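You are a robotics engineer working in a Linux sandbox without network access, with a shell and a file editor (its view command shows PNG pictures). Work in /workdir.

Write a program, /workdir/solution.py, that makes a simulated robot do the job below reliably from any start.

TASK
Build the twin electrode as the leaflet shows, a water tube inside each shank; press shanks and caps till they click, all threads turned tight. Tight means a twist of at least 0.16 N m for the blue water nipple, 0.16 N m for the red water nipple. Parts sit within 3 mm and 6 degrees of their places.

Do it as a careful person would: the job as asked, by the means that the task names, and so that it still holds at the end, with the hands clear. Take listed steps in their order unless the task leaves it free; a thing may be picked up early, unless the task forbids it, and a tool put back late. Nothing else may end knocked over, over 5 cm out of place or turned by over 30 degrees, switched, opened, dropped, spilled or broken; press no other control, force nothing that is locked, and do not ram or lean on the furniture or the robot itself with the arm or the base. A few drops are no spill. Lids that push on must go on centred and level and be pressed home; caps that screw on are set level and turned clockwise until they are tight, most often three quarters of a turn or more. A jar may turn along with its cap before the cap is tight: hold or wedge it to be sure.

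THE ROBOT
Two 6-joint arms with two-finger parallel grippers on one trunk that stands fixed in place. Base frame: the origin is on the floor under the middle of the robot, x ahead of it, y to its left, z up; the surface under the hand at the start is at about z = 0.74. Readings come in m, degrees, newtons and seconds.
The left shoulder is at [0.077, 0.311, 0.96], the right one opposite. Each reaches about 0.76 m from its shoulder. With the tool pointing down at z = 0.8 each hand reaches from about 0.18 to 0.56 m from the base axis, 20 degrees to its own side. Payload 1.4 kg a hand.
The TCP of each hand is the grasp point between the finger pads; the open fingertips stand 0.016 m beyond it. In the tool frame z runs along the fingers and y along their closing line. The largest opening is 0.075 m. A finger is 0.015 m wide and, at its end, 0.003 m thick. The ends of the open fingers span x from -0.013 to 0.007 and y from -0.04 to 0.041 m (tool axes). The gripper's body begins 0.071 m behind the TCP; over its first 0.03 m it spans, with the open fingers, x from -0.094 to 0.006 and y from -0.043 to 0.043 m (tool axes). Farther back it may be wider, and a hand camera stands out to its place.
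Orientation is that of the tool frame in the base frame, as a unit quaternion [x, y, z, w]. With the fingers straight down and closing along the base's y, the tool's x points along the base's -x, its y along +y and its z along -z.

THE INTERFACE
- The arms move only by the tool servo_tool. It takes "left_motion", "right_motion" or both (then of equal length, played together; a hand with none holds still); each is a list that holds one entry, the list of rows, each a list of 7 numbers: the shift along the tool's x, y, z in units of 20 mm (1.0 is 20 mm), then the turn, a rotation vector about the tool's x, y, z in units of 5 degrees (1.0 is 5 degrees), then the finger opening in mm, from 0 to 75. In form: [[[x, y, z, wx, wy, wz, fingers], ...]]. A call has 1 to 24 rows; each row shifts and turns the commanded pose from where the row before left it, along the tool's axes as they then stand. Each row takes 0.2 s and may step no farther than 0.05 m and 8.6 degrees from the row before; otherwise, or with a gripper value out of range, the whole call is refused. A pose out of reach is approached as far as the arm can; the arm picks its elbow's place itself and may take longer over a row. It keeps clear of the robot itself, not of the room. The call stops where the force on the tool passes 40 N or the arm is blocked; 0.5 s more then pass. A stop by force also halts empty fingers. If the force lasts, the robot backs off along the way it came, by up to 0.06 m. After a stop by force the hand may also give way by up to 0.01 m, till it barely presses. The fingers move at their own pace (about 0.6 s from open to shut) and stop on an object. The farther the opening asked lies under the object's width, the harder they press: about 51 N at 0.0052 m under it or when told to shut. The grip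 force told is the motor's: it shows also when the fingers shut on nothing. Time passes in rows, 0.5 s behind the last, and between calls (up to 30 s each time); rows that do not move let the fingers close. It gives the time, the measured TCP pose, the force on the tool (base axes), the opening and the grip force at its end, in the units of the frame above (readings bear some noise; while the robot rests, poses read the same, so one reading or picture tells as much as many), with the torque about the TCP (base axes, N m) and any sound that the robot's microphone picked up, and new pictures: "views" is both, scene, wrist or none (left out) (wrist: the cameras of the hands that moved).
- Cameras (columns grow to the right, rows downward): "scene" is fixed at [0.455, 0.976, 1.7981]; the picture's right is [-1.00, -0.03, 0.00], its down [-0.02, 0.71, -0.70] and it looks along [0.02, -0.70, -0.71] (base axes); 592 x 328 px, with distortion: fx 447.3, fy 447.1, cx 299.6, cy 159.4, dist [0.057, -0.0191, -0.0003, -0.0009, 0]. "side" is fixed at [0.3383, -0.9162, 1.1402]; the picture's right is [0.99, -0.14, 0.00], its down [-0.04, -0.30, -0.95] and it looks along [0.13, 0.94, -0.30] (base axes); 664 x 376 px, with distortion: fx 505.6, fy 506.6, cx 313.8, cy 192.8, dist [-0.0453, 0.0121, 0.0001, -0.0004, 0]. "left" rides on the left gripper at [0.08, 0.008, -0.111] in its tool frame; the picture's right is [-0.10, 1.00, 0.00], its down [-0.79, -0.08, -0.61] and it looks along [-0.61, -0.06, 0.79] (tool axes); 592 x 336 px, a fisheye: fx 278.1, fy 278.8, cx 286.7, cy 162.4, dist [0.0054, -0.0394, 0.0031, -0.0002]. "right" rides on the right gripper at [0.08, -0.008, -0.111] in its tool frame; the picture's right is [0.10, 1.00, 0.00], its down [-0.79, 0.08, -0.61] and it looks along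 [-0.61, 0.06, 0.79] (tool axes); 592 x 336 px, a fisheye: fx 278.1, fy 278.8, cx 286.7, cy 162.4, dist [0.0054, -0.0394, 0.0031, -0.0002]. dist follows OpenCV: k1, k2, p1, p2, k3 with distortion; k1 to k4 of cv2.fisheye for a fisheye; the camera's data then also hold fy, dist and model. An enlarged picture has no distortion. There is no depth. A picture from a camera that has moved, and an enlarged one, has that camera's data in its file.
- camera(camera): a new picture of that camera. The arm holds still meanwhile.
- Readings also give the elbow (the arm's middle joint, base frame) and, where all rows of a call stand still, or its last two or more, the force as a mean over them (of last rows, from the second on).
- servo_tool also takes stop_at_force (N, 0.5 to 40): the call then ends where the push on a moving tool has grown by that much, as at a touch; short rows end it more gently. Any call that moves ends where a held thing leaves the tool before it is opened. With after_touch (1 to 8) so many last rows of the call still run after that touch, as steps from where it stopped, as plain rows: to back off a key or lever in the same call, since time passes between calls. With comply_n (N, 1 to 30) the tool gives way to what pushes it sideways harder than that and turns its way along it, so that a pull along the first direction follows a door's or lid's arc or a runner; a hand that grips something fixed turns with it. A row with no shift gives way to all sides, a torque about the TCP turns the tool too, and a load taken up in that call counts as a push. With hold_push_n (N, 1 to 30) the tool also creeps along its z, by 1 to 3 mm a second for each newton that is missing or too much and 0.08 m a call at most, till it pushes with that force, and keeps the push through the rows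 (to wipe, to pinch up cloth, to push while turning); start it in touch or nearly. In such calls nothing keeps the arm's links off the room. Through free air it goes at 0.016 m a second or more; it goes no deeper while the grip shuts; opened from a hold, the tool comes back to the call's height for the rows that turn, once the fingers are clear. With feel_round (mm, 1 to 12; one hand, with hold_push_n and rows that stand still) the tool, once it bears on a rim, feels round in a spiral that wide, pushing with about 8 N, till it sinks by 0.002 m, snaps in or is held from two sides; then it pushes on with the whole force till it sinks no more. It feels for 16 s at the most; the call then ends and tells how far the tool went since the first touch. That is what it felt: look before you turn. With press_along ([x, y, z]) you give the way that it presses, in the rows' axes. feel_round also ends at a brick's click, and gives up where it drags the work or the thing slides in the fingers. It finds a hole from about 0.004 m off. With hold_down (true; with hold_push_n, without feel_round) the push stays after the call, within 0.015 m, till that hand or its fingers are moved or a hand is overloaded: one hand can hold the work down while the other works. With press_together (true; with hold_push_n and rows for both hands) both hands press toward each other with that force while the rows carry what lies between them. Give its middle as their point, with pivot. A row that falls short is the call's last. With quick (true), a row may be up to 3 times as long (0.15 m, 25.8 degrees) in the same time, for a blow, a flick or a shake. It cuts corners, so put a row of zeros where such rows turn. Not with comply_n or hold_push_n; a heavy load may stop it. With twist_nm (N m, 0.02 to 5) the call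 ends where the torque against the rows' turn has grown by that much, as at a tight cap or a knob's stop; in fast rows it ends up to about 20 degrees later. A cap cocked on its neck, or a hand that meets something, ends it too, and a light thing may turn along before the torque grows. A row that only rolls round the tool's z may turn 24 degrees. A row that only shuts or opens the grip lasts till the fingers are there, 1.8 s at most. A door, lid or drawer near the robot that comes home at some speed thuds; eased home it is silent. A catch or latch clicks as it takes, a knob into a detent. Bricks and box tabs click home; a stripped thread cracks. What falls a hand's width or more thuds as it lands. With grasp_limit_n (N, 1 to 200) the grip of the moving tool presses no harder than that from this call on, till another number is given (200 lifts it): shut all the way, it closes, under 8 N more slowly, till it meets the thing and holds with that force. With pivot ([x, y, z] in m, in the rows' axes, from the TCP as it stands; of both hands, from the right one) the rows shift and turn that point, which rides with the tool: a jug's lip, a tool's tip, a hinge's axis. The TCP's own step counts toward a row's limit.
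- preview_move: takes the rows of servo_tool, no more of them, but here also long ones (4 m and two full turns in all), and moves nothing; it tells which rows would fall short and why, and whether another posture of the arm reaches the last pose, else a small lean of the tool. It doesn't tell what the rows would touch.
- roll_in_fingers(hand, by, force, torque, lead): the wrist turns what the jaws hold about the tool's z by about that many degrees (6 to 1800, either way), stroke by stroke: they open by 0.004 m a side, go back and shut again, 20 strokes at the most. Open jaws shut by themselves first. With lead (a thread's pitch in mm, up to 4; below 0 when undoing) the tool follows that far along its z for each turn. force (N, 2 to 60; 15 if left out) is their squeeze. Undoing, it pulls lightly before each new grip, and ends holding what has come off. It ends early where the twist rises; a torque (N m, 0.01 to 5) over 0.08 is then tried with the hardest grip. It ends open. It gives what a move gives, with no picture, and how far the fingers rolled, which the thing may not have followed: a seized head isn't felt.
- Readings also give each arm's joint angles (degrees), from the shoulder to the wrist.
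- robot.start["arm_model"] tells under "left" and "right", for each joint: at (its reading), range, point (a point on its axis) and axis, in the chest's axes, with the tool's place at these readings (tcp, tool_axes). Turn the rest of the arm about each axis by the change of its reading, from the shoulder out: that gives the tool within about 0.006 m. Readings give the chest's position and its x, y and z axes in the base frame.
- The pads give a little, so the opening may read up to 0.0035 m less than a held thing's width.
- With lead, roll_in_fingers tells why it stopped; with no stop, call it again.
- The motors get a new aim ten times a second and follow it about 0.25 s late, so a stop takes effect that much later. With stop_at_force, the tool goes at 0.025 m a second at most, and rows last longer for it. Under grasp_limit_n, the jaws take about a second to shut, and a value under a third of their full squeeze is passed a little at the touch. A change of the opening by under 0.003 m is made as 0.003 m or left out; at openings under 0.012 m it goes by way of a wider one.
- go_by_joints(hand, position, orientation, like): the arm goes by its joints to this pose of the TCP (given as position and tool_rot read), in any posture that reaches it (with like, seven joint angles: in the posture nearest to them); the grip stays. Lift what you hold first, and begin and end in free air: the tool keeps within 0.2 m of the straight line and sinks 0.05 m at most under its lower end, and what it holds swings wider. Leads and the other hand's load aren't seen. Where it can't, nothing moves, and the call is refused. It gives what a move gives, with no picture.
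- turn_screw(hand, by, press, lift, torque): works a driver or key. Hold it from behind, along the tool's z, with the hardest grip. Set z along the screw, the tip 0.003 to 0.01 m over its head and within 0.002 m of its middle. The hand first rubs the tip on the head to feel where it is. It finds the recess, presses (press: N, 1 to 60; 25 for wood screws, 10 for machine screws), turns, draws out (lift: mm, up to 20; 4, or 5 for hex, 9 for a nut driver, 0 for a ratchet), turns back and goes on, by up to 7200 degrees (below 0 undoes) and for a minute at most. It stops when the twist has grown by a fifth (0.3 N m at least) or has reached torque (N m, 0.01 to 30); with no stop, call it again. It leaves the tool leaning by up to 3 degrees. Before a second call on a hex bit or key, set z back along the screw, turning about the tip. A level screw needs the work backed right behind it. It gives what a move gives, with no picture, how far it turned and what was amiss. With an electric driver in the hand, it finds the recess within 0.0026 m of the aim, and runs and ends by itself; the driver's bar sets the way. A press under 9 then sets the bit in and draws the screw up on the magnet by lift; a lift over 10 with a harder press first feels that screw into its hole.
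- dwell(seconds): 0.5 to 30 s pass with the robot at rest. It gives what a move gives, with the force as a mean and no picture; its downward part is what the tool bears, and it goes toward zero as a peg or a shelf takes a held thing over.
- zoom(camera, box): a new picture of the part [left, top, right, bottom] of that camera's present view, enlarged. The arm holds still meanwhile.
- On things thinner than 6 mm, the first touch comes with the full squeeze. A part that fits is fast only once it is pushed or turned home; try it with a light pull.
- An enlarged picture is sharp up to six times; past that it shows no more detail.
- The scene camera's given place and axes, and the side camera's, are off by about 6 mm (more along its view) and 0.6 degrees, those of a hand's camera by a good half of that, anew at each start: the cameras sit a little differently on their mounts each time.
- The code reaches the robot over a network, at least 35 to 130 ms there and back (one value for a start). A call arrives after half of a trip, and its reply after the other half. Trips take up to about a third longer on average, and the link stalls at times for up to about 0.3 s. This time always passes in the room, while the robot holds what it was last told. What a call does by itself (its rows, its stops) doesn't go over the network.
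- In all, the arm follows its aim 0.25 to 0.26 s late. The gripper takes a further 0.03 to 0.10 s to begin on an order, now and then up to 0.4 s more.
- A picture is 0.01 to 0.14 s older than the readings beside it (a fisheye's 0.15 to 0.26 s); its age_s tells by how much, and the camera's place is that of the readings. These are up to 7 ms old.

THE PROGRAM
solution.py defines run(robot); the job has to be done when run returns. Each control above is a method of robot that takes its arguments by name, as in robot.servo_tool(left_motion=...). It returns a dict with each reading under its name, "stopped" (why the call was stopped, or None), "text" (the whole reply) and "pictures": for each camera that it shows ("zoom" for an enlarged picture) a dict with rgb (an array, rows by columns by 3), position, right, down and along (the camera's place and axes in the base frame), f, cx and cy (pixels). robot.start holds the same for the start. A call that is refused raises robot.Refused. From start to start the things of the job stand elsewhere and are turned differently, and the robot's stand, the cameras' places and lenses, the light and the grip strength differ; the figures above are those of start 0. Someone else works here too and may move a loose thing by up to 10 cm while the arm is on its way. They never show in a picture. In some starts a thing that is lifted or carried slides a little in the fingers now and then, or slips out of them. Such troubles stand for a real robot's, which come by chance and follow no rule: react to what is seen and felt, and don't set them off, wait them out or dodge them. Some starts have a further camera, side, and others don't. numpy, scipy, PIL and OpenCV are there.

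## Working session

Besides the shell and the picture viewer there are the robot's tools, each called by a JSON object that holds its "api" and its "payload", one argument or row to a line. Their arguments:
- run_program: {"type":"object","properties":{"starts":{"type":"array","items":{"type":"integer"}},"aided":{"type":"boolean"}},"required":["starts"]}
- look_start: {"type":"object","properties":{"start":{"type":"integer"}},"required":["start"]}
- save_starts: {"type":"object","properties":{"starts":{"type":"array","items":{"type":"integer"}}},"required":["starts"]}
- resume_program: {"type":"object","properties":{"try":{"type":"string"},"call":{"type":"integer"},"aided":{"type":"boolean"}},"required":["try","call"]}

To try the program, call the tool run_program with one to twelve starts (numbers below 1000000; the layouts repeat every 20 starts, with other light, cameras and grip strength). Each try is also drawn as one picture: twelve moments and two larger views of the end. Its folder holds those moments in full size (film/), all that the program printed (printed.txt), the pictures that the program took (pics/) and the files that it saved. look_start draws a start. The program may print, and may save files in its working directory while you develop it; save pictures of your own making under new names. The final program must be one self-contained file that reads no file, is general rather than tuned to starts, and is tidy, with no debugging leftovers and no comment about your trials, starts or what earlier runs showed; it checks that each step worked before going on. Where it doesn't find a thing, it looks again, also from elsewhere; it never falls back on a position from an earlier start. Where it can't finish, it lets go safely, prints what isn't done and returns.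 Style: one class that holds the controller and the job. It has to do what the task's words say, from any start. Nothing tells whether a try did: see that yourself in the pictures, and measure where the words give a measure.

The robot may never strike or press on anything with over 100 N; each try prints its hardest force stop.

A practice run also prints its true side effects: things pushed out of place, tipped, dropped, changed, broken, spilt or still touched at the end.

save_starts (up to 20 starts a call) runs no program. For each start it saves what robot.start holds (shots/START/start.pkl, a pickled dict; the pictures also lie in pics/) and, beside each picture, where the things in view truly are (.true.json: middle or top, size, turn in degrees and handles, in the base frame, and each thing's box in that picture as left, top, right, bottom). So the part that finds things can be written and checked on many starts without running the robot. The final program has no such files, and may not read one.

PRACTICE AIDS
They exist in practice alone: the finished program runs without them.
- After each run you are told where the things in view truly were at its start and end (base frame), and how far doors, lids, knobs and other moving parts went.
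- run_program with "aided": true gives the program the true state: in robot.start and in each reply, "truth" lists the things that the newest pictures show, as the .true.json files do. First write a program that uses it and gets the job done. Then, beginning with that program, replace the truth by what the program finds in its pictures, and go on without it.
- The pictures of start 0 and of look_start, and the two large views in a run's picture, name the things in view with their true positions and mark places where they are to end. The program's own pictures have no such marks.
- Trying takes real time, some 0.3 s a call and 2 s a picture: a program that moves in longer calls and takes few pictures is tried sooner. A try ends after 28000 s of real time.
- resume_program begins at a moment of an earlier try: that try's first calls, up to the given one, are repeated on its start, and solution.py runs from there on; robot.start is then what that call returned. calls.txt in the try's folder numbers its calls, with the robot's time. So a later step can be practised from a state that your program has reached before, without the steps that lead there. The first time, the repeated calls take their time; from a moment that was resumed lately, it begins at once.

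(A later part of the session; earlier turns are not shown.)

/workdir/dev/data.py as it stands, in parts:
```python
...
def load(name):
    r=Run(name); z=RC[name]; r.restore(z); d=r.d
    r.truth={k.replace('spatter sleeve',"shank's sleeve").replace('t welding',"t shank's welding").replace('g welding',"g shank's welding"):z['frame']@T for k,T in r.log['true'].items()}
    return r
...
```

{"api": "run_program", "payload": {
  "starts": [120,121,122,123,126,128,131,132,133,134,135,137],
  "aided": false
}}

```text
start 120: the program ran to its end; ended at 1929 s after 1063 calls; force stops 0; side effects: none; picture: runs/029_start120/film.png
truly, at the start (base frame, m): long water tube middle [0.417, 0.211, 0.791], turned -100.0 degrees; spatter sleeve middle [0.367, 0.345, 0.752], turned -39.0 degrees; short water tube middle [0.601, -0.274, 0.779], turned -83.0 degrees; spatter sleeve middle [0.44, -0.18, 0.752], turned -46.0 degrees; long shank middle [0.651, 0.148, 0.752], turned 164.0 degrees; welding cap middle [0.633, 0.402, 0.748], turned 121.0 degrees; blue water nipple middle [0.567, 0.334, 0.753], turned -104.0 degrees; blue dust cap middle [0.498, 0.275, 0.75], turned -81.0 degrees; short shank middle [0.517, -0.164, 0.752], turned 148.0 degrees; welding cap middle [0.556, -0.353, 0.748], turned -149.0 degrees; red water nipple middle [0.669, -0.158, 0.753], turned -173.0 degrees; red dust cap middle [0.346, -0.24, 0.75], turned -51.0 degrees; long shank block middle [0.417, 0.211, 0.75], turned -100.0 degrees
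truly, at the end (base frame, m): long water tube middle [0.525, 0.033, 0.807], turned -171.0 degrees; spatter sleeve middle [0.525, 0.033, 0.816], turned -152.0 degrees; short water tube middle [0.525, -0.033, 0.795], turned -64.0 degrees; spatter sleeve middle [0.525, -0.033, 0.816], turned -46.0 degrees; long shank middle [0.525, 0.033, 0.826], turned -30.0 degrees; welding cap middle [0.525, 0.033, 0.878], turned 120.0 degrees; blue water nipple middle [0.525, 0.09, 0.802], turned 158.0 degrees; blue dust cap middle [0.525, 0.09, 0.816], turned 27.0 degrees; short shank middle [0.525, -0.033, 0.814], turned -78.0 degrees; welding cap middle [0.525, -0.033, 0.852], turned -80.0 degrees; red water nipple middle [0.525, -0.09, 0.802], turned -80.0 degrees; red dust cap middle [0.525, -0.09, 0.816], turned -54.0 degrees; long shank block middle [0.417, 0.211, 0.75], turned -100.0 degrees; short shank block middle [0.6, -0.275, 0.75], turned -83.0 degrees
Trying again: the blue water nipple is not where it was seen
Trying again: the long water tube does not go in
Trying again: the left arm was stopped: stopped in row 4 (left hand): the held thing left the tool; the commanded pose is now the measured one
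The twin electrode is built.

start 121: the program ran to its end; ended at 1896 s after 1003 calls; force stops 0; side effects: none; picture: runs/029_start121/film.png
truly, at the start (base frame, m): long water tube middle [0.416, 0.303, 0.791], turned -86.0 degrees; spatter sleeve middle [0.571, 0.399, 0.752], turned -146.0 degrees; short water tube middle [0.471, -0.079, 0.779], turned -96.0 degrees; spatter sleeve middle [0.544, -0.211, 0.752], turned 13.0 degrees; long shank middle [0.583, 0.063, 0.752], turned 94.0 degrees; welding cap middle [0.656, 0.406, 0.748], turned 83.0 degrees; blue water nipple middle [0.433, 0.132, 0.753], turned 179.0 degrees; blue dust cap middle [0.475, 0.37, 0.75], turned -38.0 degrees; short shank middle [0.66, -0.019, 0.752], turned -23.0 degrees; welding cap middle [0.44, -0.346, 0.748], turned 144.0 degrees; red water nipple middle [0.655, -0.156, 0.753], turned -155.0 degrees; red dust cap middle [0.558, -0.163, 0.75], turned 90.0 degrees; short shank block middle [0.471, -0.079, 0.75], turned -96.0 degrees; long shank block middle [0.416, 0.303, 0.75], turned -86.0 degrees
truly, at the end (base frame, m): long water tube middle [0.525, 0.133, 0.807], turned -48.0 degrees; spatter sleeve middle [0.525, 0.133, 0.816], turned 144.0 degrees; short water tube middle [0.525, 0.067, 0.795], turned -71.0 degrees; spatter sleeve middle [0.525, 0.067, 0.816], turned 27.0 degrees; long shank middle [0.525, 0.133, 0.826], turned 120.0 degrees; welding cap middle [0.525, 0.133, 0.876], turned 105.0 degrees; blue water nipple middle [0.525, 0.19, 0.802], turned 86.0 degrees; blue dust cap middle [0.525, 0.19, 0.816], turned -85.0 degrees; short shank middle [0.525, 0.067, 0.814], turned 160.0 degrees; welding cap middle [0.525, 0.067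, 0.852], turned -80.0 degrees; red water nipple middle [0.525, 0.01, 0.802], turned -18.0 degrees; red dust cap middle [0.525, 0.01, 0.816], turned 166.0 degrees; long shank block middle [0.416, 0.303, 0.75], turned -86.0 degrees
Trying again: the red water nipple is not where it was seen
Trying again: the short water tube is not on its seat
Trying again: the fingers missed the long shank
The twin electrode is built.

start 122: the program ran to its end; ended at 1724 s after 917 calls; force stops 0; side effects: none; picture: runs/029_start122/film.png
truly, at the start (base frame, m): long water tube middle [0.278, 0.653, 0.791], turned -46.0 degrees; spatter sleeve middle [0.072, 0.698, 0.752], turned 38.0 degrees; short water tube middle [0.507, 0.205, 0.779], turned -18.0 degrees; spatter sleeve middle [0.323, 0.248, 0.752], turned 15.0 degrees; long shank middle [0.48, 0.422, 0.752], turned -39.0 degrees; welding cap middle [0.201, 0.546, 0.748], turned 121.0 degrees; blue water nipple middle [0.451, 0.547, 0.753], turned 152.0 degrees; blue dust cap middle [0.037, 0.501, 0.75], turned 145.0 degrees; short shank middle [0.654, 0.298, 0.752], turned 51.0 degrees; welding cap middle [0.632, 0.199, 0.748], turned -154.0 degrees; red water nipple middle [0.253, 0.353, 0.753], turned -126.0 degrees; red dust cap middle [0.423, 0.29, 0.75], turned 134.0 degrees; short shank block middle [0.507, 0.205, 0.75], turned -18.0 degrees; long shank block middle [0.278, 0.653, 0.75], turned -46.0 degrees
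truly, at the end (base frame, m): long water tube middle [0.348, 0.465, 0.807], turned -145.0 degrees; spatter sleeve middle [0.348, 0.465, 0.816], turned -126.0 degrees; short water tube middle [0.395, 0.419, 0.795], turned -26.0 degrees; spatter sleeve middle [0.394, 0.418, 0.816], turned -62.0 degrees; long shank middle [0.348, 0.465, 0.826], turned 147.0 degrees; welding cap middle [0.348, 0.465, 0.876], turned 145.0 degrees; blue water nipple middle [0.308, 0.506, 0.802], turned 159.0 degrees; blue dust cap middle [0.308, 0.506, 0.816], turned 119.0 degrees; short shank middle [0.395, 0.419, 0.814], turned -141.0 degrees; welding cap middle [0.395, 0.419, 0.852], turned -85.0 degrees; red water nipple middle [0.435, 0.378, 0.802], turned -137.0 degrees; red dust cap middle [0.435, 0.378, 0.816], turned 77.0 degrees; long shank block middle [0.278, 0.653, 0.75], turned -46.0 degrees; short shank block middle [0.507, 0.206, 0.75], turned -18.0 degrees
Trying again: the blue dust cap is not where it was seen
The twin electrode is built.

start 123: the program ran to its end; ended at 1988 s after 1043 calls; force stops 0; side effects: none; picture: runs/029_start123/film.png
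truly, at the start (base frame, m): long water tube middle [0.504, 0.428, 0.791], turned -107.0 degrees; spatter sleeve middle [0.274, 0.261, 0.752], turned -56.0 degrees; short water tube middle [0.641, -0.08, 0.779], turned -103.0 degrees; spatter sleeve middle [0.67, -0.152, 0.752], turned -87.0 degrees; long shank middle [0.68, 0.392, 0.752], turned 10.0 degrees; welding cap middle [0.612, 0.274, 0.748], turned -33.0 degrees; blue water nipple middle [0.395, 0.188, 0.753], turned -29.0 degrees; blue dust cap middle [0.393, 0.403, 0.75], turned -47.0 degrees; short shank middle [0.441, -0.225, 0.752], turned 112.0 degrees; welding cap middle [0.469, 0.009, 0.748], turned 68.0 degrees; red water nipple middle [0.385, 0.061, 0.753], turned -135.0 degrees; red dust cap middle [0.308, 0.026, 0.75], turned 24.0 degrees; long shank block middle [0.504, 0.428, 0.75], turned -107.0 degrees; short shank block middle [0.641, -0.08, 0.75], turned -103.0 degrees
truly, at the end (base frame, m): long water tube middle [0.525, 0.183, 0.807], turned -110.0 degrees; spatter sleeve middle [0.525, 0.183, 0.816], turned 31.0 degrees; short water tube middle [0.525, 0.117, 0.795], turned -80.0 degrees; spatter sleeve middle [0.525, 0.117, 0.816], turned -67.0 degrees; long shank middle [0.525, 0.183, 0.826], turned 131.0 degrees; welding cap middle [0.525, 0.183, 0.876], turned 110.0 degrees; blue water nipple middle [0.525, 0.24, 0.802], turned 179.0 degrees; blue dust cap middle [0.525, 0.24, 0.816], turned -40.0 degrees; short shank middle [0.525, 0.117, 0.814], turned -150.0 degrees; welding cap middle [0.525, 0.117, 0.852], turned 164.0 degrees; red water nipple middle [0.525, 0.06, 0.802], turned -15.0 degrees; red dust cap middle [0.525, 0.06, 0.816], turned 107.0 degrees; long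 shank block middle [0.504, 0.428, 0.75], turned -107.0 degrees
Trying again: the left arm was stopped: stopped in row 17 (left hand): the held thing left the tool; the commanded pose is now the measured one
The twin electrode is built.

start 126: the program ran to its end; ended at 1621 s after 865 calls; force stops 0; side effects: none; picture: runs/029_start126/film.png
truly, at the start (base frame, m): long water tube middle [0.529, 0.234, 0.791], turned -107.0 degrees; spatter sleeve middle [0.655, -0.001, 0.752], turned 42.0 degrees; short water tube middle [0.473, -0.275, 0.779], turned -86.0 degrees; spatter sleeve middle [0.593, -0.169, 0.752], turned 96.0 degrees; long shank middle [0.432, 0.183, 0.752], turned 12.0 degrees; welding cap middle [0.339, 0.327, 0.748], turned -17.0 degrees; blue water nipple middle [0.466, 0.356, 0.753], turned 16.0 degrees; blue dust cap middle [0.656, 0.253, 0.75], turned 71.0 degrees; short shank middle [0.609, -0.382, 0.752], turned -14.0 degrees; welding cap middle [0.454, -0.36, 0.748], turned -179.0 degrees; red water nipple middle [0.576, -0.297, 0.753], turned 150.0 degrees; red dust cap middle [0.346, -0.114, 0.75], turned -168.0 degrees; short shank block middle [0.473, -0.275, 0.75], turned -86.0 degrees; long shank block middle [0.529, 0.234, 0.75], turned -107.0 degrees
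truly, at the end (base frame, m): long water tube middle [0.525, 0.033, 0.807], turned -150.0 degrees; spatter sleeve middle [0.525, 0.033, 0.816], turned 49.0 degrees; short water tube middle [0.525, -0.033, 0.795], turned 0.0 degrees; spatter sleeve middle [0.525, -0.033, 0.816], turned 127.0 degrees; long shank middle [0.525, 0.033, 0.826], turned 173.0 degrees; welding cap middle [0.525, 0.033, 0.876], turned 148.0 degrees; blue water nipple middle [0.525, 0.09, 0.802], turned 150.0 degrees; blue dust cap middle [0.525, 0.09, 0.816], turned 33.0 degrees; short shank middle [0.525, -0.033, 0.814], turned 160.0 degrees; welding cap middle [0.525, -0.033, 0.853], turned -81.0 degrees; red water nipple middle [0.525, -0.09, 0.802], turned -67.0 degrees; red dust cap middle [0.525, -0.09, 0.816], turned 129.0 degrees; short shank block middle [0.474, -0.274, 0.75], turned -86.0 degrees; long shank block middle [0.528, 0.233, 0.75], turned -107.0 degrees
The twin electrode is built.

start 128: the program ran to its end; ended at 1724 s after 917 calls; force stops 0; side effects: none; picture: runs/029_start128/film.png
truly, at the start (base frame, m): long water tube middle [0.529, 0.396, 0.791], turned -78.0 degrees; spatter sleeve middle [0.384, 0.505, 0.752], turned -57.0 degrees; short water tube middle [0.636, -0.1, 0.779], turned -100.0 degrees; spatter sleeve middle [0.56, -0.277, 0.752], turned -162.0 degrees; long shank middle [0.582, 0.279, 0.752], turned -55.0 degrees; welding cap middle [0.317, 0.232, 0.748], turned -43.0 degrees; blue water nipple middle [0.458, 0.423, 0.753], turned -24.0 degrees; blue dust cap middle [0.551, 0.48, 0.75], turned -21.0 degrees; short shank middle [0.634, 0.012, 0.752], turned 161.0 degrees; welding cap middle [0.498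, -0.046, 0.748], turned -156.0 degrees; red water nipple middle [0.394, -0.05, 0.753], turned 106.0 degrees; red dust cap middle [0.431, 0.083, 0.75], turned -45.0 degrees; long shank block middle [0.529, 0.396, 0.75], turned -78.0 degrees
truly, at the end (base frame, m): long water tube middle [0.525, 0.183, 0.807], turned -140.0 degrees; spatter sleeve middle [0.524, 0.183, 0.816], turned -79.0 degrees; short water tube middle [0.525, 0.117, 0.795], turned -71.0 degrees; spatter sleeve middle [0.525, 0.117, 0.816], turned -78.0 degrees; long shank middle [0.525, 0.183, 0.826], turned 98.0 degrees; welding cap middle [0.525, 0.183, 0.876], turned 148.0 degrees; blue water nipple middle [0.525, 0.24, 0.802], turned 140.0 degrees; blue dust cap middle [0.525, 0.24, 0.816], turned -91.0 degrees; short shank middle [0.525, 0.117, 0.814], turned -150.0 degrees; welding cap middle [0.525, 0.117, 0.852], turned -140.0 degrees; red water nipple middle [0.525, 0.06, 0.802], turned -108.0 degrees; red dust cap middle [0.525, 0.06, 0.816], turned -8.0 degrees; long shank block middle [0.529, 0.395, 0.75], turned -78.0 degrees
The twin electrode is built.

start 131: the program ran to its end; ended at 1929 s after 1032 calls; force stops 0; side effects: none; picture: runs/029_start131/film.png
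truly, at the start (base frame, m): long water tube middle [0.445, 0.257, 0.791], turned -90.0 degrees; spatter sleeve middle [0.339, 0.161, 0.752], turned 27.0 degrees; short water tube middle [0.541, -0.184, 0.779], turned -101.0 degrees; spatter sleeve middle [0.311, -0.277, 0.752], turned -47.0 degrees; long shank middle [0.349, 0.337, 0.752], turned -11.0 degrees; welding cap middle [0.383, 0.068, 0.748], turned 2.0 degrees; blue water nipple middle [0.537, 0.231, 0.753], turned 45.0 degrees; blue dust cap middle [0.67, 0.144, 0.75], turned -125.0 degrees; short shank middle [0.679, -0.267, 0.752], turned 95.0 degrees; welding cap middle [0.33, 0.009, 0.748], turned 150.0 degrees; red water nipple middle [0.452, 0.011, 0.753], turned -55.0 degrees; red dust cap middle [0.376, 0.003, 0.75], turned 140.0 degrees; long shank block middle [0.445, 0.257, 0.75], turned -90.0 degrees; short shank block middle [0.541, -0.184, 0.75], turned -101.0 degrees
truly, at the end (base frame, m): long water tube middle [0.525, 0.083, 0.807], turned -157.0 degrees; spatter sleeve middle [0.525, 0.083, 0.816], turned 66.0 degrees; short water tube middle [0.525, 0.017, 0.795], turned -121.0 degrees; spatter sleeve middle [0.525, 0.017, 0.816], turned -6.0 degrees; long shank middle [0.525, 0.083, 0.826], turned 160.0 degrees; welding cap middle [0.525, 0.083, 0.876], turned 131.0 degrees; blue water nipple middle [0.525, 0.14, 0.802], turned 50.0 degrees; blue dust cap middle [0.525, 0.14, 0.816], turned -137.0 degrees; short shank middle [0.525, 0.017, 0.814], turned -134.0 degrees; welding cap middle [0.525, 0.017, 0.852], turned -140.0 degrees; red water nipple middle [0.525, -0.04, 0.802], turned 113.0 degrees; red dust cap middle [0.525, -0.04, 0.816], turned 132.0 degrees; long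 shank block middle [0.445, 0.257, 0.75], turned -90.0 degrees; short shank block middle [0.541, -0.184, 0.75], turned -101.0 degrees
Trying again: the fingers missed the blue water nipple
Trying again: the short shank's welding cap is not on its seat
The twin electrode is built.

start 132: the program ran to its end; ended at 35 s after 28 calls; force stops 0; side effects: none; picture: runs/029_start132/film.png
truly, at the start (base frame, m): long water tube middle [0.414, 0.242, 0.791], turned -98.0 degrees; spatter sleeve middle [0.424, 0.137, 0.752], turned 96.0 degrees; short water tube middle [0.561, -0.195, 0.779], turned -80.0 degrees; spatter sleeve middle [0.597, -0.294, 0.752], turned 22.0 degrees; long shank middle [0.358, 0.134, 0.752], turned 19.0 degrees; welding cap middle [0.429, 0.311, 0.748], turned -103.0 degrees; blue water nipple middle [0.531, 0.423, 0.753], turned -119.0 degrees; blue dust cap middle [0.658, 0.139, 0.75], turned 100.0 degrees; short shank middle [0.676, -0.035, 0.752], turned -28.0 degrees; welding cap middle [0.341, 0.014, 0.748], turned -57.0 degrees; red water nipple middle [0.423, 0.027, 0.753], turned -142.0 degrees; red dust cap middle [0.637, 0.101, 0.75], turned 69.0 degrees; long shank block middle [0.414, 0.242, 0.75], turned -98.0 degrees; short shank block middle [0.561, -0.195, 0.75], turned -80.0 degrees
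truly, at the end (base frame, m): long water tube middle [0.414, 0.242, 0.791], turned -98.0 degrees; spatter sleeve middle [0.424, 0.137, 0.752], turned 96.0 degrees; short water tube middle [0.561, -0.195, 0.779], turned -80.0 degrees; spatter sleeve middle [0.597, -0.294, 0.752], turned 22.0 degrees; long shank middle [0.358, 0.134, 0.752], turned 19.0 degrees; welding cap middle [0.429, 0.311, 0.748], turned -103.0 degrees; blue water nipple middle [0.531, 0.423, 0.753], turned -119.0 degrees; blue dust cap middle [0.658, 0.139, 0.75], turned 100.0 degrees; short shank middle [0.676, -0.035, 0.752], turned -28.0 degrees; welding cap middle [0.341, 0.014, 0.748], turned -57.0 degrees; red water nipple middle [0.423, 0.027, 0.753], turned -142.0 degrees; red dust cap middle [0.637, 0.101, 0.75], turned 69.0 degrees; long shank block middle [0.414, 0.242, 0.75], turned -98.0 degrees; short shank block middle [0.561, -0.195, 0.75], turned -80.0 degrees
Stopped: the left camera does not make out the holder
Not done: blue water nipple, red water nipple, blue dust cap, red dust cap, long water tube, short water tube, long shank, short shank, long shank's sleeve, short shank's sleeve, long shank's welding cap, short shank's welding cap

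start 133: the program ran to its end; ended at 1763 s after 949 calls; force stops 0; side effects: none; picture: runs/029_start133/film.png
truly, at the start (base frame, m): long water tube middle [0.497, 0.144, 0.791], turned -107.0 degrees; spatter sleeve middle [0.336, 0.066, 0.752], turned 55.0 degrees; short water tube middle [0.398, -0.325, 0.779], turned -88.0 degrees; spatter sleeve middle [0.371, -0.163, 0.752], turned -70.0 degrees; long shank middle [0.497, 0.297, 0.752], turned 112.0 degrees; welding cap middle [0.728, 0.044, 0.748], turned 80.0 degrees; blue water nipple middle [0.487, 0.194, 0.756], turned 64.0 degrees; blue dust cap middle [0.735, 0.135, 0.75], turned 71.0 degrees; short shank middle [0.628, -0.42, 0.752], turned 33.0 degrees; welding cap middle [0.469, -0.082, 0.748], turned 109.0 degrees; red water nipple middle [0.506, -0.288, 0.753], turned 167.0 degrees; red dust cap middle [0.326, -0.114, 0.75], turned 98.0 degrees; short shank block middle [0.398, -0.325, 0.75], turned -88.0 degrees; long shank block middle [0.497, 0.144, 0.75], turned -107.0 degrees
truly, at the end (base frame, m): long water tube middle [0.525, -0.067, 0.807], turned 178.0 degrees; spatter sleeve middle [0.525, -0.067, 0.816], turned 19.0 degrees; short water tube middle [0.525, -0.133, 0.795], turned 0.0 degrees; spatter sleeve middle [0.525, -0.133, 0.816], turned -108.0 degrees; long shank middle [0.525, -0.067, 0.826], turned 142.0 degrees; welding cap middle [0.786, 0.13, 0.749], turned 165.0 degrees; blue water nipple middle [0.525, -0.01, 0.802], turned 134.0 degrees; blue dust cap middle [0.525, -0.01, 0.816], turned 40.0 degrees; short shank middle [0.525, -0.133, 0.814], turned -140.0 degrees; welding cap middle [0.469, -0.082, 0.748], turned 109.0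 degrees; red water nipple middle [0.525, -0.19, 0.802], turned -84.0 degrees; red dust cap middle [0.525, -0.19, 0.816], turned 164.0 degrees; short shank block middle [0.398, -0.325, 0.75], turned -88.0 degrees; long shank block middle [0.497, 0.143, 0.75], turned -107.0 degrees
Trying again: the long shank is not where it was seen
Trying again: the long shank's welding cap can be neither gripped nor pushed where it lies
Trying again: the long shank's welding cap can be neither gripped nor pushed where it lies
Trying again: the long shank's welding cap can be neither gripped nor pushed where it lies
Trying again: the long shank's welding cap can be neither gripped nor pushed where it lies
Trying again: the long shank's welding cap can be neither gripped nor pushed where it lies
Trying again: the long shank's welding cap can be neither gripped nor pushed where it lies
Trying again: the long shank's welding cap can be neither gripped nor pushed where it lies
Trying again: the long shank's welding cap can be neither gripped nor pushed where it lies
Stopped: the long shank's welding cap could not be mounted
Not done: long shank's welding cap, short shank's welding cap

start 134: the program ran to its end; ended at 1666 s after 890 calls; force stops 0; side effects: none; picture: runs/029_start134/film.png
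truly, at the start (base frame, m): long water tube middle [0.457, 0.24, 0.791], turned -85.0 degrees; spatter sleeve middle [0.384, 0.152, 0.752], turned -121.0 degrees; short water tube middle [0.508, -0.284, 0.779], turned -100.0 degrees; spatter sleeve middle [0.355, -0.157, 0.752], turned -127.0 degrees; long shank middle [0.395, -0.037, 0.752], turned -142.0 degrees; welding cap middle [0.633, 0.118, 0.748], turned 162.0 degrees; blue water nipple middle [0.564, 0.215, 0.753], turned -39.0 degrees; blue dust cap middle [0.633, 0.308, 0.75], turned 48.0 degrees; short shank middle [0.762, -0.233, 0.752], turned 168.0 degrees; welding cap middle [0.381, -0.283, 0.748], turned -18.0 degrees; red water nipple middle [0.608, -0.395, 0.753], turned -178.0 degrees; red dust cap middle [0.414, -0.11, 0.75], turned -135.0 degrees; long shank block middle [0.457, 0.24, 0.75], turned -85.0 degrees; short shank block middle [0.508, -0.284, 0.75], turned -100.0 degrees
truly, at the end (base frame, m): long water tube middle [0.525, 0.033, 0.807], turned -150.0 degrees; spatter sleeve middle [0.525, 0.033, 0.816], turned 162.0 degrees; short water tube middle [0.525, -0.033, 0.795], turned -113.0 degrees; spatter sleeve middle [0.525, -0.033, 0.816], turned -128.0 degrees; long shank middle [0.525, 0.033, 0.826], turned 149.0 degrees; welding cap middle [0.525, 0.033, 0.876], turned 80.0 degrees; blue water nipple middle [0.525, 0.09, 0.802], turned 91.0 degrees; blue dust cap middle [0.525, 0.09, 0.816], turned 38.0 degrees; short shank middle [0.525, -0.033, 0.814], turned -90.0 degrees; welding cap middle [0.525, -0.033, 0.852], turned -109.0 degrees; red water nipple middle [0.525, -0.09, 0.802], turned -89.0 degrees; red dust cap middle [0.525, -0.09, 0.816], turned -62.0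 degrees; long shank block middle [0.457, 0.24, 0.75], turned -85.0 degrees; short shank block middle [0.509, -0.286, 0.75], turned -100.0 degrees
The twin electrode is built.

start 135: the program ran to its end; ended at 1818 s after 961 calls; force stops 0; side effects: none; picture: runs/029_start135/film.png
truly, at the start (base frame, m): long water tube middle [0.416, 0.278, 0.791], turned -80.0 degrees; spatter sleeve middle [0.697, 0.311, 0.752], turned -121.0 degrees; short water tube middle [0.45, -0.216, 0.779], turned -85.0 degrees; spatter sleeve middle [0.293, -0.061, 0.752], turned 31.0 degrees; long shank middle [0.601, 0.115, 0.752], turned -8.0 degrees; welding cap middle [0.528, 0.316, 0.748], turned 53.0 degrees; blue water nipple middle [0.422, 0.112, 0.753], turned -3.0 degrees; blue dust cap middle [0.686, 0.367, 0.75], turned -125.0 degrees; short shank middle [0.735, -0.149, 0.752], turned 41.0 degrees; welding cap middle [0.375, 0.021, 0.748], turned -150.0 degrees; red water nipple middle [0.61, -0.271, 0.753], turned 157.0 degrees; red dust cap middle [0.392, -0.315, 0.75], turned -94.0 degrees; long shank block middle [0.416, 0.278, 0.75], turned -80.0 degrees; short shank block middle [0.45, -0.216, 0.75], turned -85.0 degrees
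truly, at the end (base frame, m): long water tube middle [0.525, 0.083, 0.807], turned -161.0 degrees; spatter sleeve middle [0.525, 0.084, 0.816], turned -131.0 degrees; short water tube middle [0.525, 0.017, 0.795], turned -120.0 degrees; spatter sleeve middle [0.525, 0.017, 0.816], turned 79.0 degrees; long shank middle [0.525, 0.083, 0.826], turned 89.0 degrees; welding cap middle [0.525, 0.083, 0.876], turned 162.0 degrees; blue water nipple middle [0.525, 0.14, 0.802], turned 172.0 degrees; blue dust cap middle [0.525, 0.14, 0.816], turned -144.0 degrees; short shank middle [0.525, 0.017, 0.814], turned 160.0 degrees; welding cap middle [0.525, 0.017, 0.852], turned 139.0 degrees; red water nipple middle [0.525, -0.04, 0.802], turned -97.0 degrees; red dust cap middle [0.525, -0.04, 0.816], turned 16.0 degrees; long shank block middle [0.416, 0.278, 0.75], turned -80.0 degrees; short shank block middle [0.45, -0.216, 0.75], turned -85.0 degrees
Trying again: the left arm was stopped: left hand out of reach, approached as far as the arm can
Trying again: the left arm was stopped: left hand out of reach, approached as far as the arm can
Trying again: the left arm was stopped: left hand out of reach, approached as far as the arm can
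The twin electrode is built.

start 137: the program ran to its end; ended at 1812 s after 953 calls; force stops 0; side effects: none; picture: runs/029_start137/film.png
truly, at the start (base frame, m): long water tube middle [0.543, 0.369, 0.791], turned -97.0 degrees; spatter sleeve middle [0.407, 0.209, 0.752], turned 25.0 degrees; short water tube middle [0.55, -0.134, 0.779], turned -64.0 degrees; spatter sleeve middle [0.43, -0.249, 0.752], turned 26.0 degrees; long shank middle [0.644, 0.287, 0.752], turned -10.0 degrees; welding cap middle [0.63, 0.171, 0.748], turned 84.0 degrees; blue water nipple middle [0.435, 0.52, 0.753], turned 101.0 degrees; blue dust cap middle [0.294, 0.391, 0.75], turned -159.0 degrees; short shank middle [0.333, -0.027, 0.752], turned 142.0 degrees; welding cap middle [0.536, -0.267, 0.748], turned 67.0 degrees; red water nipple middle [0.591, -0.06, 0.753], turned -79.0 degrees; red dust cap middle [0.603, 0.043, 0.75], turned -54.0 degrees; long shank block middle [0.543, 0.369, 0.75], turned -97.0 degrees; short shank block middle [0.55, -0.134, 0.75], turned -64.0 degrees
truly, at the end (base frame, m): long water tube middle [0.525, 0.183, 0.807], turned -140.0 degrees; spatter sleeve middle [0.525, 0.183, 0.816], turned 52.0 degrees; short water tube middle [0.525, 0.117, 0.795], turned -72.0 degrees; spatter sleeve middle [0.525, 0.117, 0.816], turned 30.0 degrees; long shank middle [0.525, 0.183, 0.826], turned 141.0 degrees; welding cap middle [0.727, 0.015, 0.749], turned 143.0 degrees; blue water nipple middle [0.525, 0.24, 0.802], turned 180.0 degrees; blue dust cap middle [0.525, 0.24, 0.816], turned 61.0 degrees; short shank middle [0.525, 0.117, 0.814], turned -150.0 degrees; welding cap middle [0.525, 0.183,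 0.876], turned -119.0 degrees; red water nipple middle [0.525, 0.06, 0.802], turned 47.0 degrees; red dust cap middle [0.525, 0.06, 0.816], turned -60.0 degrees; long shank block middle [0.543, 0.369, 0.75], turned -97.0 degrees; short shank block middle [0.55, -0.135, 0.75], turned -64.0 degrees
Trying again: the left arm was stopped: stopped in row 6 (left hand): the held thing left the tool; the commanded pose is now the measured one
Trying again: the short shank's welding cap can be neither gripped nor pushed where it lies
Trying again: the short shank's welding cap can be neither gripped nor pushed where it lies
Trying again: the short shank's welding cap can be neither gripped nor pushed where it lies
Trying again: the short shank's welding cap can be neither gripped nor pushed where it lies
Trying again: the short shank's welding cap can be neither gripped nor pushed where it lies
Trying again: the short shank's welding cap can be neither gripped nor pushed where it lies
Trying again: the short shank's welding cap can be neither gripped nor pushed where it lies
Trying again: the short shank's welding cap can be neither gripped nor pushed where it lies
Stopped: the short shank's welding cap could not be mounted
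Not done: short shank's welding cap
```

```bash
cd /workdir; ls runs/029_start132 runs/029_start132/pics | head -60; cut -c1-200 runs/029_start132/calls.txt | head -32; grep -n "heard" runs/029_start120/calls.txt | cut -c1-200 | tail -12
```

```text
runs/029_start132:
calls.txt
film
film.png
pics
printed.txt
solution.py

runs/029_start132/pics:
000_left.json
000_left.png
000_right.json
000_right.png
000_scene.json
000_scene.png
000_side.json
000_side.png
003_zoom.json
003_zoom.png
005_zoom.json
005_zoom.png
006_zoom.json
006_zoom.png
007_zoom.json
007_zoom.png
011_zoom.json
011_zoom.png
014_zoom.json
014_zoom.png
018_zoom.json
018_zoom.png
022_zoom.json
022_zoom.png
025_zoom.json
025_zoom.png
029_zoom.json
029_zoom.png
032_zoom.json
032_zoom.png
1 2.2 s servo_tool
2 5.0 s servo_tool
3 5.0 s zoom
4 5.6 s zoom
5 5.7 s zoom
6 6.1 s zoom
7 9.3 s servo_tool
8 10.3 s servo_tool
9 10.3 s zoom
10 12.6 s servo_tool
11 13.6 s servo_tool
12 13.7 s zoom
13 17.4 s servo_tool
14 18.3 s servo_tool
15 18.4 s zoom
16 21.5 s servo_tool
17 22.4 s servo_tool
18 22.5 s zoom
19 25.0 s servo_tool
20 26.0 s servo_tool
21 26.1 s zoom
22 28.1 s servo_tool
23 29.1 s servo_tool
24 29.2 s zoom
25 30.7 s servo_tool
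26 31.7 s servo_tool
27 31.7 s zoom
28 34.7 s servo_tool
```

View /workdir/runs/029_start132/film.png

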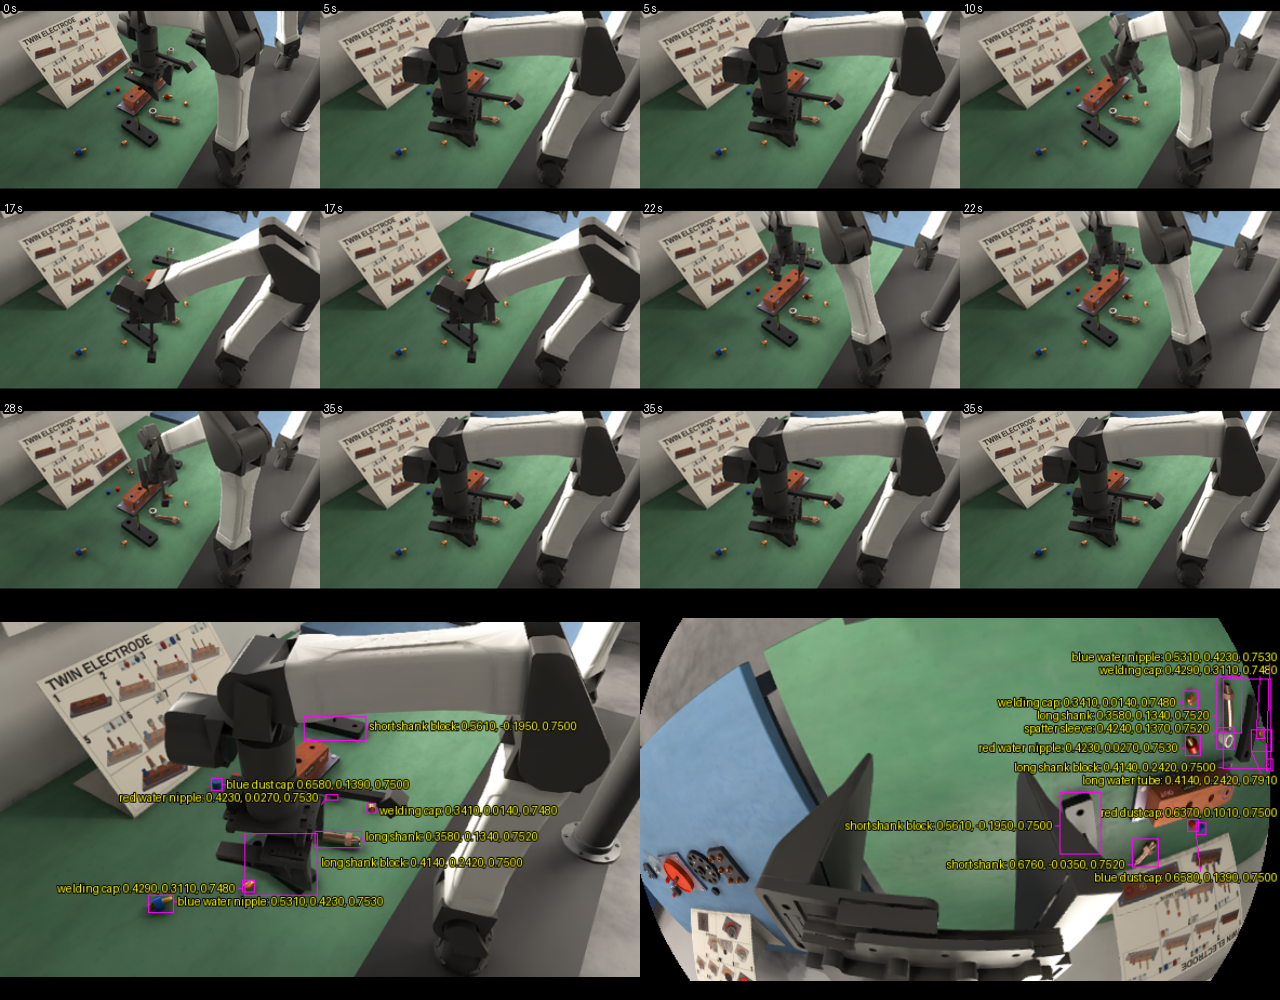

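```bash
cd /workdir; cat dev/tile.py | head -20; python3 dev/tile.py dev/t.png 4 0.6 runs/029_start132/pics/000_scene.png runs/029_start132/pics/0*_zoom.png; for n in 003 005 006 007; do python3 -c "
import json;d=json.load(open('runs/029_start132/pics/${n}_zoom.json'));print({k:d[k] for k in d if k in('position','f','cx','cy','camera')})"; done
```

```text
import sys,cv2,numpy as np,os
out=sys.argv[1]; cols=int(sys.argv[2]); sc=float(sys.argv[3]); fs=sys.argv[4:]
ims=[cv2.imread(f) for f in fs]
ims=[cv2.resize(i,None,fx=sc,fy=sc,interpolation=cv2.INTER_AREA if sc<1 else cv2.INTER_CUBIC) for i in ims]
H=max(i.shape[0] for i in ims); W=max(i.shape[1] for i in ims)
rows=(len(ims)+cols-1)//cols; o=np.zeros((H*rows,W*cols,3),np.uint8)
for k,(i,f) in enumerate(zip(ims,fs)):
    i=i.copy(); cv2.putText(i,os.path.basename(f)[:-4],(3,14),0,0.5,(0,255,255),1)
    o[k//cols*H:k//cols*H+i.shape[0],k%cols*W:k%cols*W+i.shape[1]]=i
cv2.imwrite(out,o)
{'position': [0.0409, 0.6828, 1.4597], 'f': 450.6, 'cx': 298.8, 'cy': 159.4}
{'position': [0.0409, 0.6828, 1.4597], 'f': 1157.5, 'cx': 334.4, 'cy': 207.6}
{'position': [0.0409, 0.6828, 1.4597], 'f': 1146.0, 'cx': 337.8, 'cy': 193.1}
{'position': [0.2159, -0.7644, 1.1883], 'f': 1192.6, 'cx': 309.6, 'cy': 94.0}
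```

View /workdir/dev/t.png

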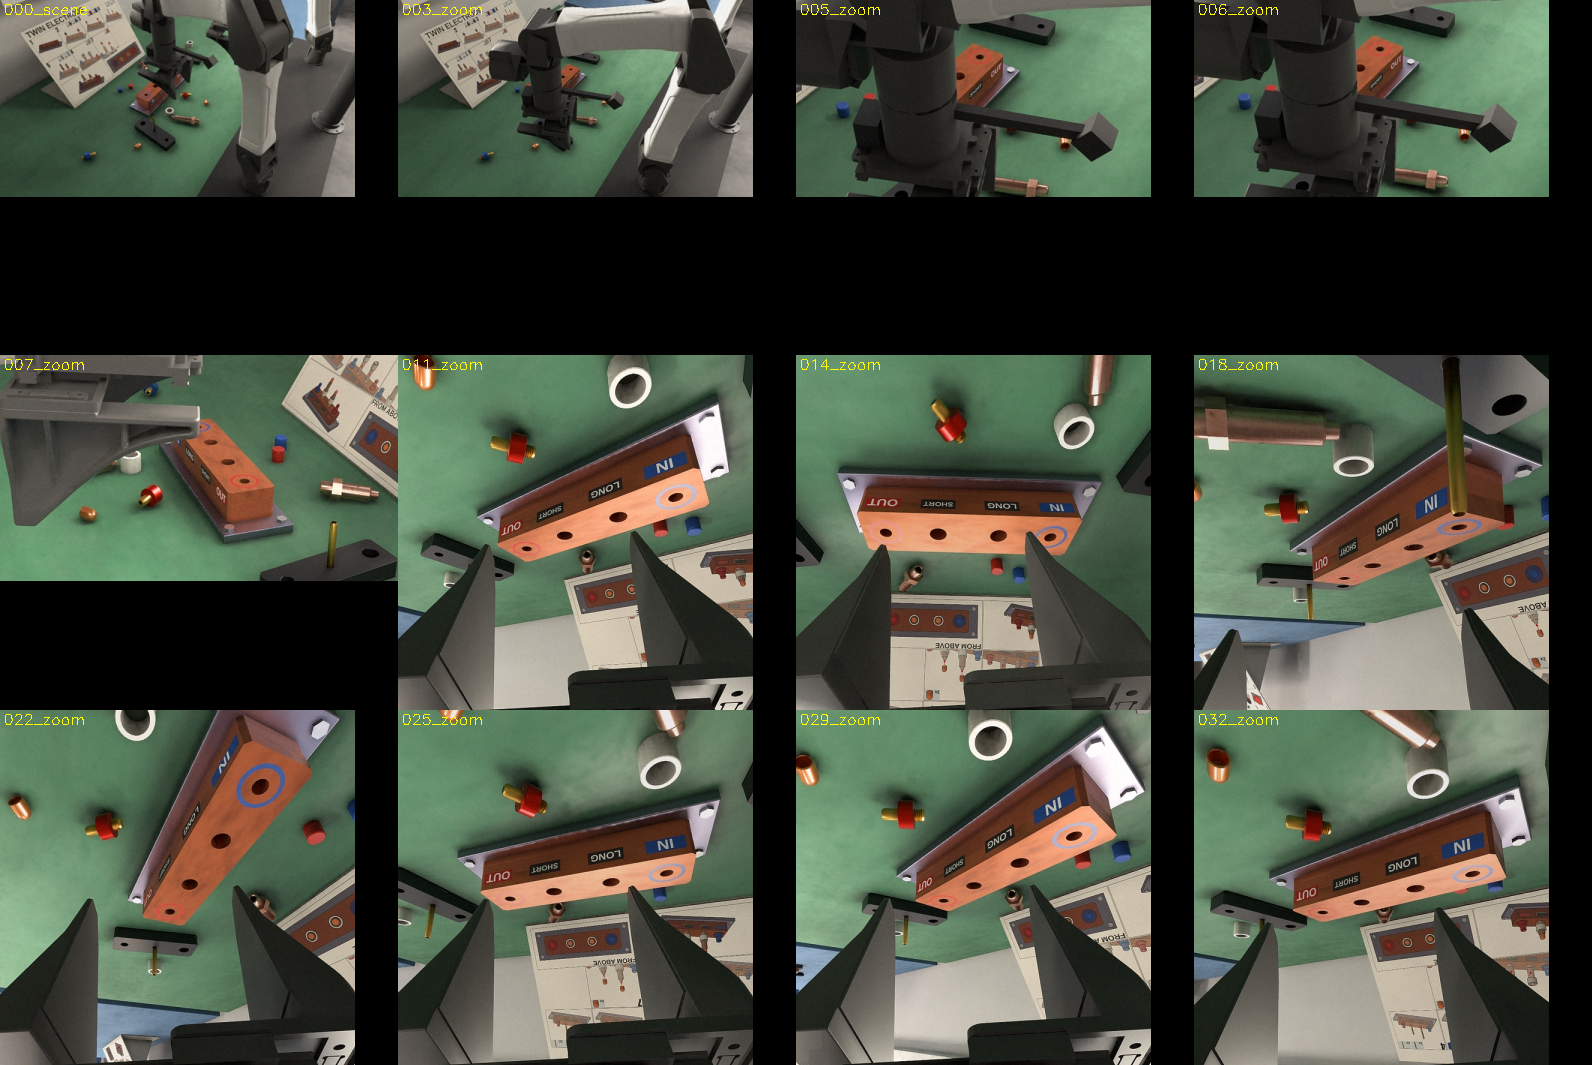

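```bash
cd /workdir; cat dev/common.py | head -40; sed -n 1,25p dev/pv.py; grep -n . runs/029_start133/calls.txt | sed -n '900,949p' | cut -d: -f2- | tr '\n' ';' | cut -c1-1500; ls runs/029_start133/pics | grep png | tail -42 | tr '\n' ' '
```

```text
import pickle, json, glob, numpy as np, cv2
from scipy.spatial.transform import Rotation as Rot
np.set_printoptions(precision=4,suppress=True,linewidth=170)
def start(s): return pickle.load(open(f'/workdir/shots/{s}/start.pkl','rb'))
def truth(s):
    th={}
    for f in glob.glob(f'/workdir/shots/{s}/pics/*.true.json'):
        for t in json.load(open(f))['things']: th[(t['name'],tuple(t['centre']))]=t
    return [th[k] for k in sorted(th)]
def load(path):
    p=json.load(open(path+'.json')); p={k:(np.array(v) if isinstance(v,list) else v) for k,v in p.items()}
    p['rgb']=cv2.imread(path+'.png')[:,:,::-1].copy(); return p
def axes(p): return np.array([p['right'],p['down'],p['along']],float).T
def proj_cam(p,X):
    X=np.asarray(X,float); f=p['f']; fy=p.get('fy',f); d=p.get('dist')
    if p.get('model')=='fisheye':
        r=np.hypot(X[...,0],X[...,1]); t=np.arctan2(r,X[...,2]); t2=t*t
        td=t*(1+t2*(d[0]+t2*(d[1]+t2*(d[2]+t2*d[3])))); s=td/np.maximum(r,1e-12); x=X[...,0]*s; y=X[...,1]*s
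    else:
        x=X[...,0]/X[...,2]; y=X[...,1]/X[...,2]
        if d is not None:
            r2=x*x+y*y; k=1+r2*(d[0]+r2*(d[1]+r2*d[4]))
            x,y=x*k+2*d[2]*x*y+d[3]*(r2+2*x*x), y*k+d[2]*(r2+2*y*y)+2*d[3]*x*y
    return np.stack([f*x+p['cx'],fy*y+p['cy']],-1)
def proj(p,X): return proj_cam(p,(np.asarray(X)-p['position'])@axes(p))
def ortho(p,z,x0=-0.1,x1=0.9,y0=-0.6,y1=0.8,res=0.001):
    xs=np.arange(x1,x0,-res); ys=np.arange(y1,y0,-res)
    X,Y=np.meshgrid(xs,ys,indexing='ij'); uv=proj(p,np.stack([X,Y,X*0+z],-1)).astype(np.float32)
    return cv2.remap(p['rgb'],uv[...,0],uv[...,1],cv2.INTER_LINEAR),X,Y
"""python3 dev/pv.py RUN calls... : pictures with the fitted outlines (cyan: guess, magenta: fit)"""
from off import *
def pic(r,i,size=None):
    d=r.d; v=r.view(i); m=v.meta; im=v.rgb[:,:,::-1].copy(); d.holder.pose=m['holder']
    for p in d.parts: p.state,p.pose=m['parts'][p.name]
    for b,T in zip(d.blocks,m['blocks']): b.pose=T
    if 'fit' in m:
        by={t.name:t for t in [d.holder]+d.parts}; ts=[by[k] for k in m['fit'][1] if k in by]
        for t in ts[-2:]:
            if t.pose is not None and t is not d.holder and not os.environ.get('NOGUESS'): dots(im,d.edges(v,t)[1],(255,255,0),.6)
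        v.pose=m['fit'][0]
        for t in ts: t.pose=m['fit'][1][t.name]
        for t in ts: dots(im,d.edges(v,t)[1],(255,0,255),1.1)
    return cv2.resize(im,None,fx=size/im.shape[1],fy=size/im.shape[1],interpolation=cv2.INTER_AREA) if size else im
if __name__=='__main__':
    r=Run(sys.argv[1]); ns=[m['n'] for m in r.metas]; I=[]
    for a in sys.argv[2:]:
        if a.startswith('-'): I+=range(len(ns)+int(a),len(ns))
        elif ':' in a: lo,hi=map(int,a.split(':')); I+=[i for i,n in enumerate(ns) if lo<=n<=hi]
        else: I.append(ns.index(int(a)))
    cols=min(len(I),4 if len(I)!=6 else 3) if len(I)<13 else 6; size=int(os.environ.get('SIZE',min(500,1440//cols)))
    sheet([pic(r,i,size) for i in I],cols,labels=['%d %s'%(ns[i],r.metas[i]['camera']) for i in I])
900 1684.7 s servo_tool;901 1686.1 s servo_tool;902 1686.2 s zoom;903 1691.2 s servo_tool;904 1692.2 s servo_tool;905 1692.3 s zoom;906 1696.4 s servo_tool;907 1697.5 s servo_tool;908 1697.6 s zoom;909 1700.3 s servo_tool;910 1701.4 s servo_tool;911 1701.5 s zoom;912 1705.0 s servo_tool;913 1706.0 s servo_tool;914 1706.2 s zoom;915 1708.4 s servo_tool;916 1709.4 s servo_tool;917 1709.6 s zoom;918 1714.2 s servo_tool;919 1715.2 s servo_tool;920 1715.3 s zoom;921 1718.1 s servo_tool;922 1719.1 s servo_tool;923 1719.2 s zoom;924 1723.0 s servo_tool;925 1724.0 s servo_tool;926 1724.1 s zoom;927 1727.0 s servo_tool;928 1728.0 s servo_tool;929 1728.1 s zoom;930 1732.6 s servo_tool;931 1733.7 s servo_tool;932 1733.8 s zoom;933 1736.2 s servo_tool;934 1737.2 s servo_tool;935 1737.3 s zoom;936 1740.9 s servo_tool;937 1741.9 s servo_tool;938 1742.0 s zoom;939 1744.6 s servo_tool;940 1745.6 s servo_tool;941 1745.7 s zoom;942 1749.2 s servo_tool;943 1750.3 s servo_tool;944 1750.4 s zoom;945 1752.5 s servo_tool;946 1753.5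 s servo_tool;947 1753.7 s zoom;948 1759.6 s servo_tool;949 1762.7 s servo_tool;
847_zoom.png 851_zoom.png 852_zoom.png 855_zoom.png 856_zoom.png 859_zoom.png 863_zoom.png 874_zoom.png 875_zoom.png 877_zoom.png 878_zoom.png 881_zoom.png 882_zoom.png 886_zoom.png 887_zoom.png 891_zoom.png 894_zoom.png 904_zoom.png 905_zoom.png 907_zoom.png 908_zoom.png 910_zoom.png 911_zoom.png 915_zoom.png 916_zoom.png 920_zoom.png 925_zoom.png 937_zoom.png 940_zoom.png 944_zoom.png 955_zoom.png 958_zoom.png 970_zoom.png 973_zoom.png 976_zoom.png 979_zoom.png 982_zoom.png 985_zoom.png 988_zoom.png 991_zoom.png 994_zoom.png 997_zoom.png 
```

{"api": "save_starts", "payload": {
  "starts": [132,133,137,120]
}}

```text
shots/132: start.pkl, pics/000_scene.true.json, pics/000_right.true.json, pics/000_left.true.json, pics/000_side.true.json
shots/133: start.pkl, pics/000_scene.true.json, pics/000_right.true.json, pics/000_left.true.json, pics/000_side.true.json
shots/137: start.pkl, pics/000_scene.true.json, pics/000_right.true.json, pics/000_left.true.json, pics/000_side.true.json
shots/120: start.pkl, pics/000_scene.true.json, pics/000_right.true.json, pics/000_left.true.json, pics/000_side.true.json
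```

```bash
cd /workdir; P=runs/029_start133/pics; python3 dev/tile.py dev/t.png 4 0.6 $(for n in 916 920 925 937 940 944 955 958 ; do echo $P/${n}_zoom.png; done); cat dev/off.py
```

```text
"""offline access to a run: rebuilds the controller and its views"""
import sys,pickle,glob,types,time,numpy as np,cv2,os
sys.path.insert(0,'/workdir/dev'); import build
S=types.ModuleType('S'); exec(compile(build.text()+'\n'+open('/workdir/dev/debug.py').read(),'S','exec'),S.__dict__)
globals().update({k:v for k,v in S.__dict__.items() if not k.startswith('__')})
def fake(st):
    r=types.SimpleNamespace(start=pickle.load(open(f'/workdir/shots/{st%20}/start.pkl','rb')),Refused=Exception); return S.Debug(r)
class Run:
    def __init__(s,name):
        s.dir=f'/workdir/runs/{name}/'; s.log=pickle.load(open(s.dir+'log.pkl','rb')); s.metas=s.log['metas']; s.st=int(name.split('start')[1]); s.d=fake(s.st); s.restore(s.log['state'])
        s.files=sorted(glob.glob(s.dir+'pics/*_zoom.png'),key=lambda f:int(os.path.basename(f).split('_')[0]))[-len(s.metas):]
    def restore(s,z):
        d=s.d; d.holder.pose=z['holder']
        for h,a in d.arms.items(): a.offsets=z['offsets'][h]
        for n,c in d.cameras.items():
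            if n in z['errors']: c.error=z['errors'][n]; c.mount=z['mounts'][n]
    def view(s,i,recal=False):
        m=s.metas[i]; d=s.d; rgb=cv2.imread(s.files[i])[:,:,::-1].copy()
        lab=cv2.cvtColor(rgb.astype(np.float32)/255,cv2.COLOR_RGB2Lab)*np.float32([.8,1,1])
        v=Record(camera=m['camera'],rgb=rgb,lab=cv2.GaussianBlur(lab,(0,0),.8),f=m['f'],centre=m['centre'],angles=m['angles'],pose=m['pose'],balls=m['balls'],hands=[Record(shape=d.hand_shape(w),pose=p) for w,p in m['hands']],n=m['n'],meta=m)
        if recal:
            a=d.arms.get(v.camera); tool=d.tool_at(a,v.angles+a.offsets) if a else None; v.pose=d.camera_pose(v.camera,tool)
            if a: v.hands[HANDS.index(v.camera)].pose=tool
        return v
def dots(im,px,col,r=.8):
    for u in px:
        if np.abs(u).max()<1e4: cv2.circle(im,(int(u[0]*16),int(u[1]*16)),int(r*16),col,-1,cv2.LINE_AA,4)
def overlay(d,v,things,cols=((0,255,255),(255,0,255),(255,255,0)),im=None):
    im=v.rgb[:,:,::-1].copy() if im is None else im
    for k,t in enumerate(things): dots(im,d.edges(v,t)[1],cols[min(k,len(cols)-1)])
    return im
def sheet(ims,cols,out='/workdir/dev/t.png',sc=1,labels=None):
    ims=[cv2.resize(i,None,fx=sc,fy=sc,interpolation=cv2.INTER_AREA) if sc!=1 else i for i in ims]
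    H=max(i.shape[0] for i in ims); W=max(i.shape[1] for i in ims); o=np.zeros((H*((len(ims)+cols-1)//cols),W*cols,3),np.uint8)
    for k,i in enumerate(ims):
        i=np.ascontiguousarray(i)
        if labels: cv2.putText(i,str(labels[k]),(3,14),0,.45,(0,255,255),1)
        o[k//cols*H:k//cols*H+i.shape[0],k%cols*W:k%cols*W+i.shape[1]]=i
    cv2.imwrite(out,o)
```

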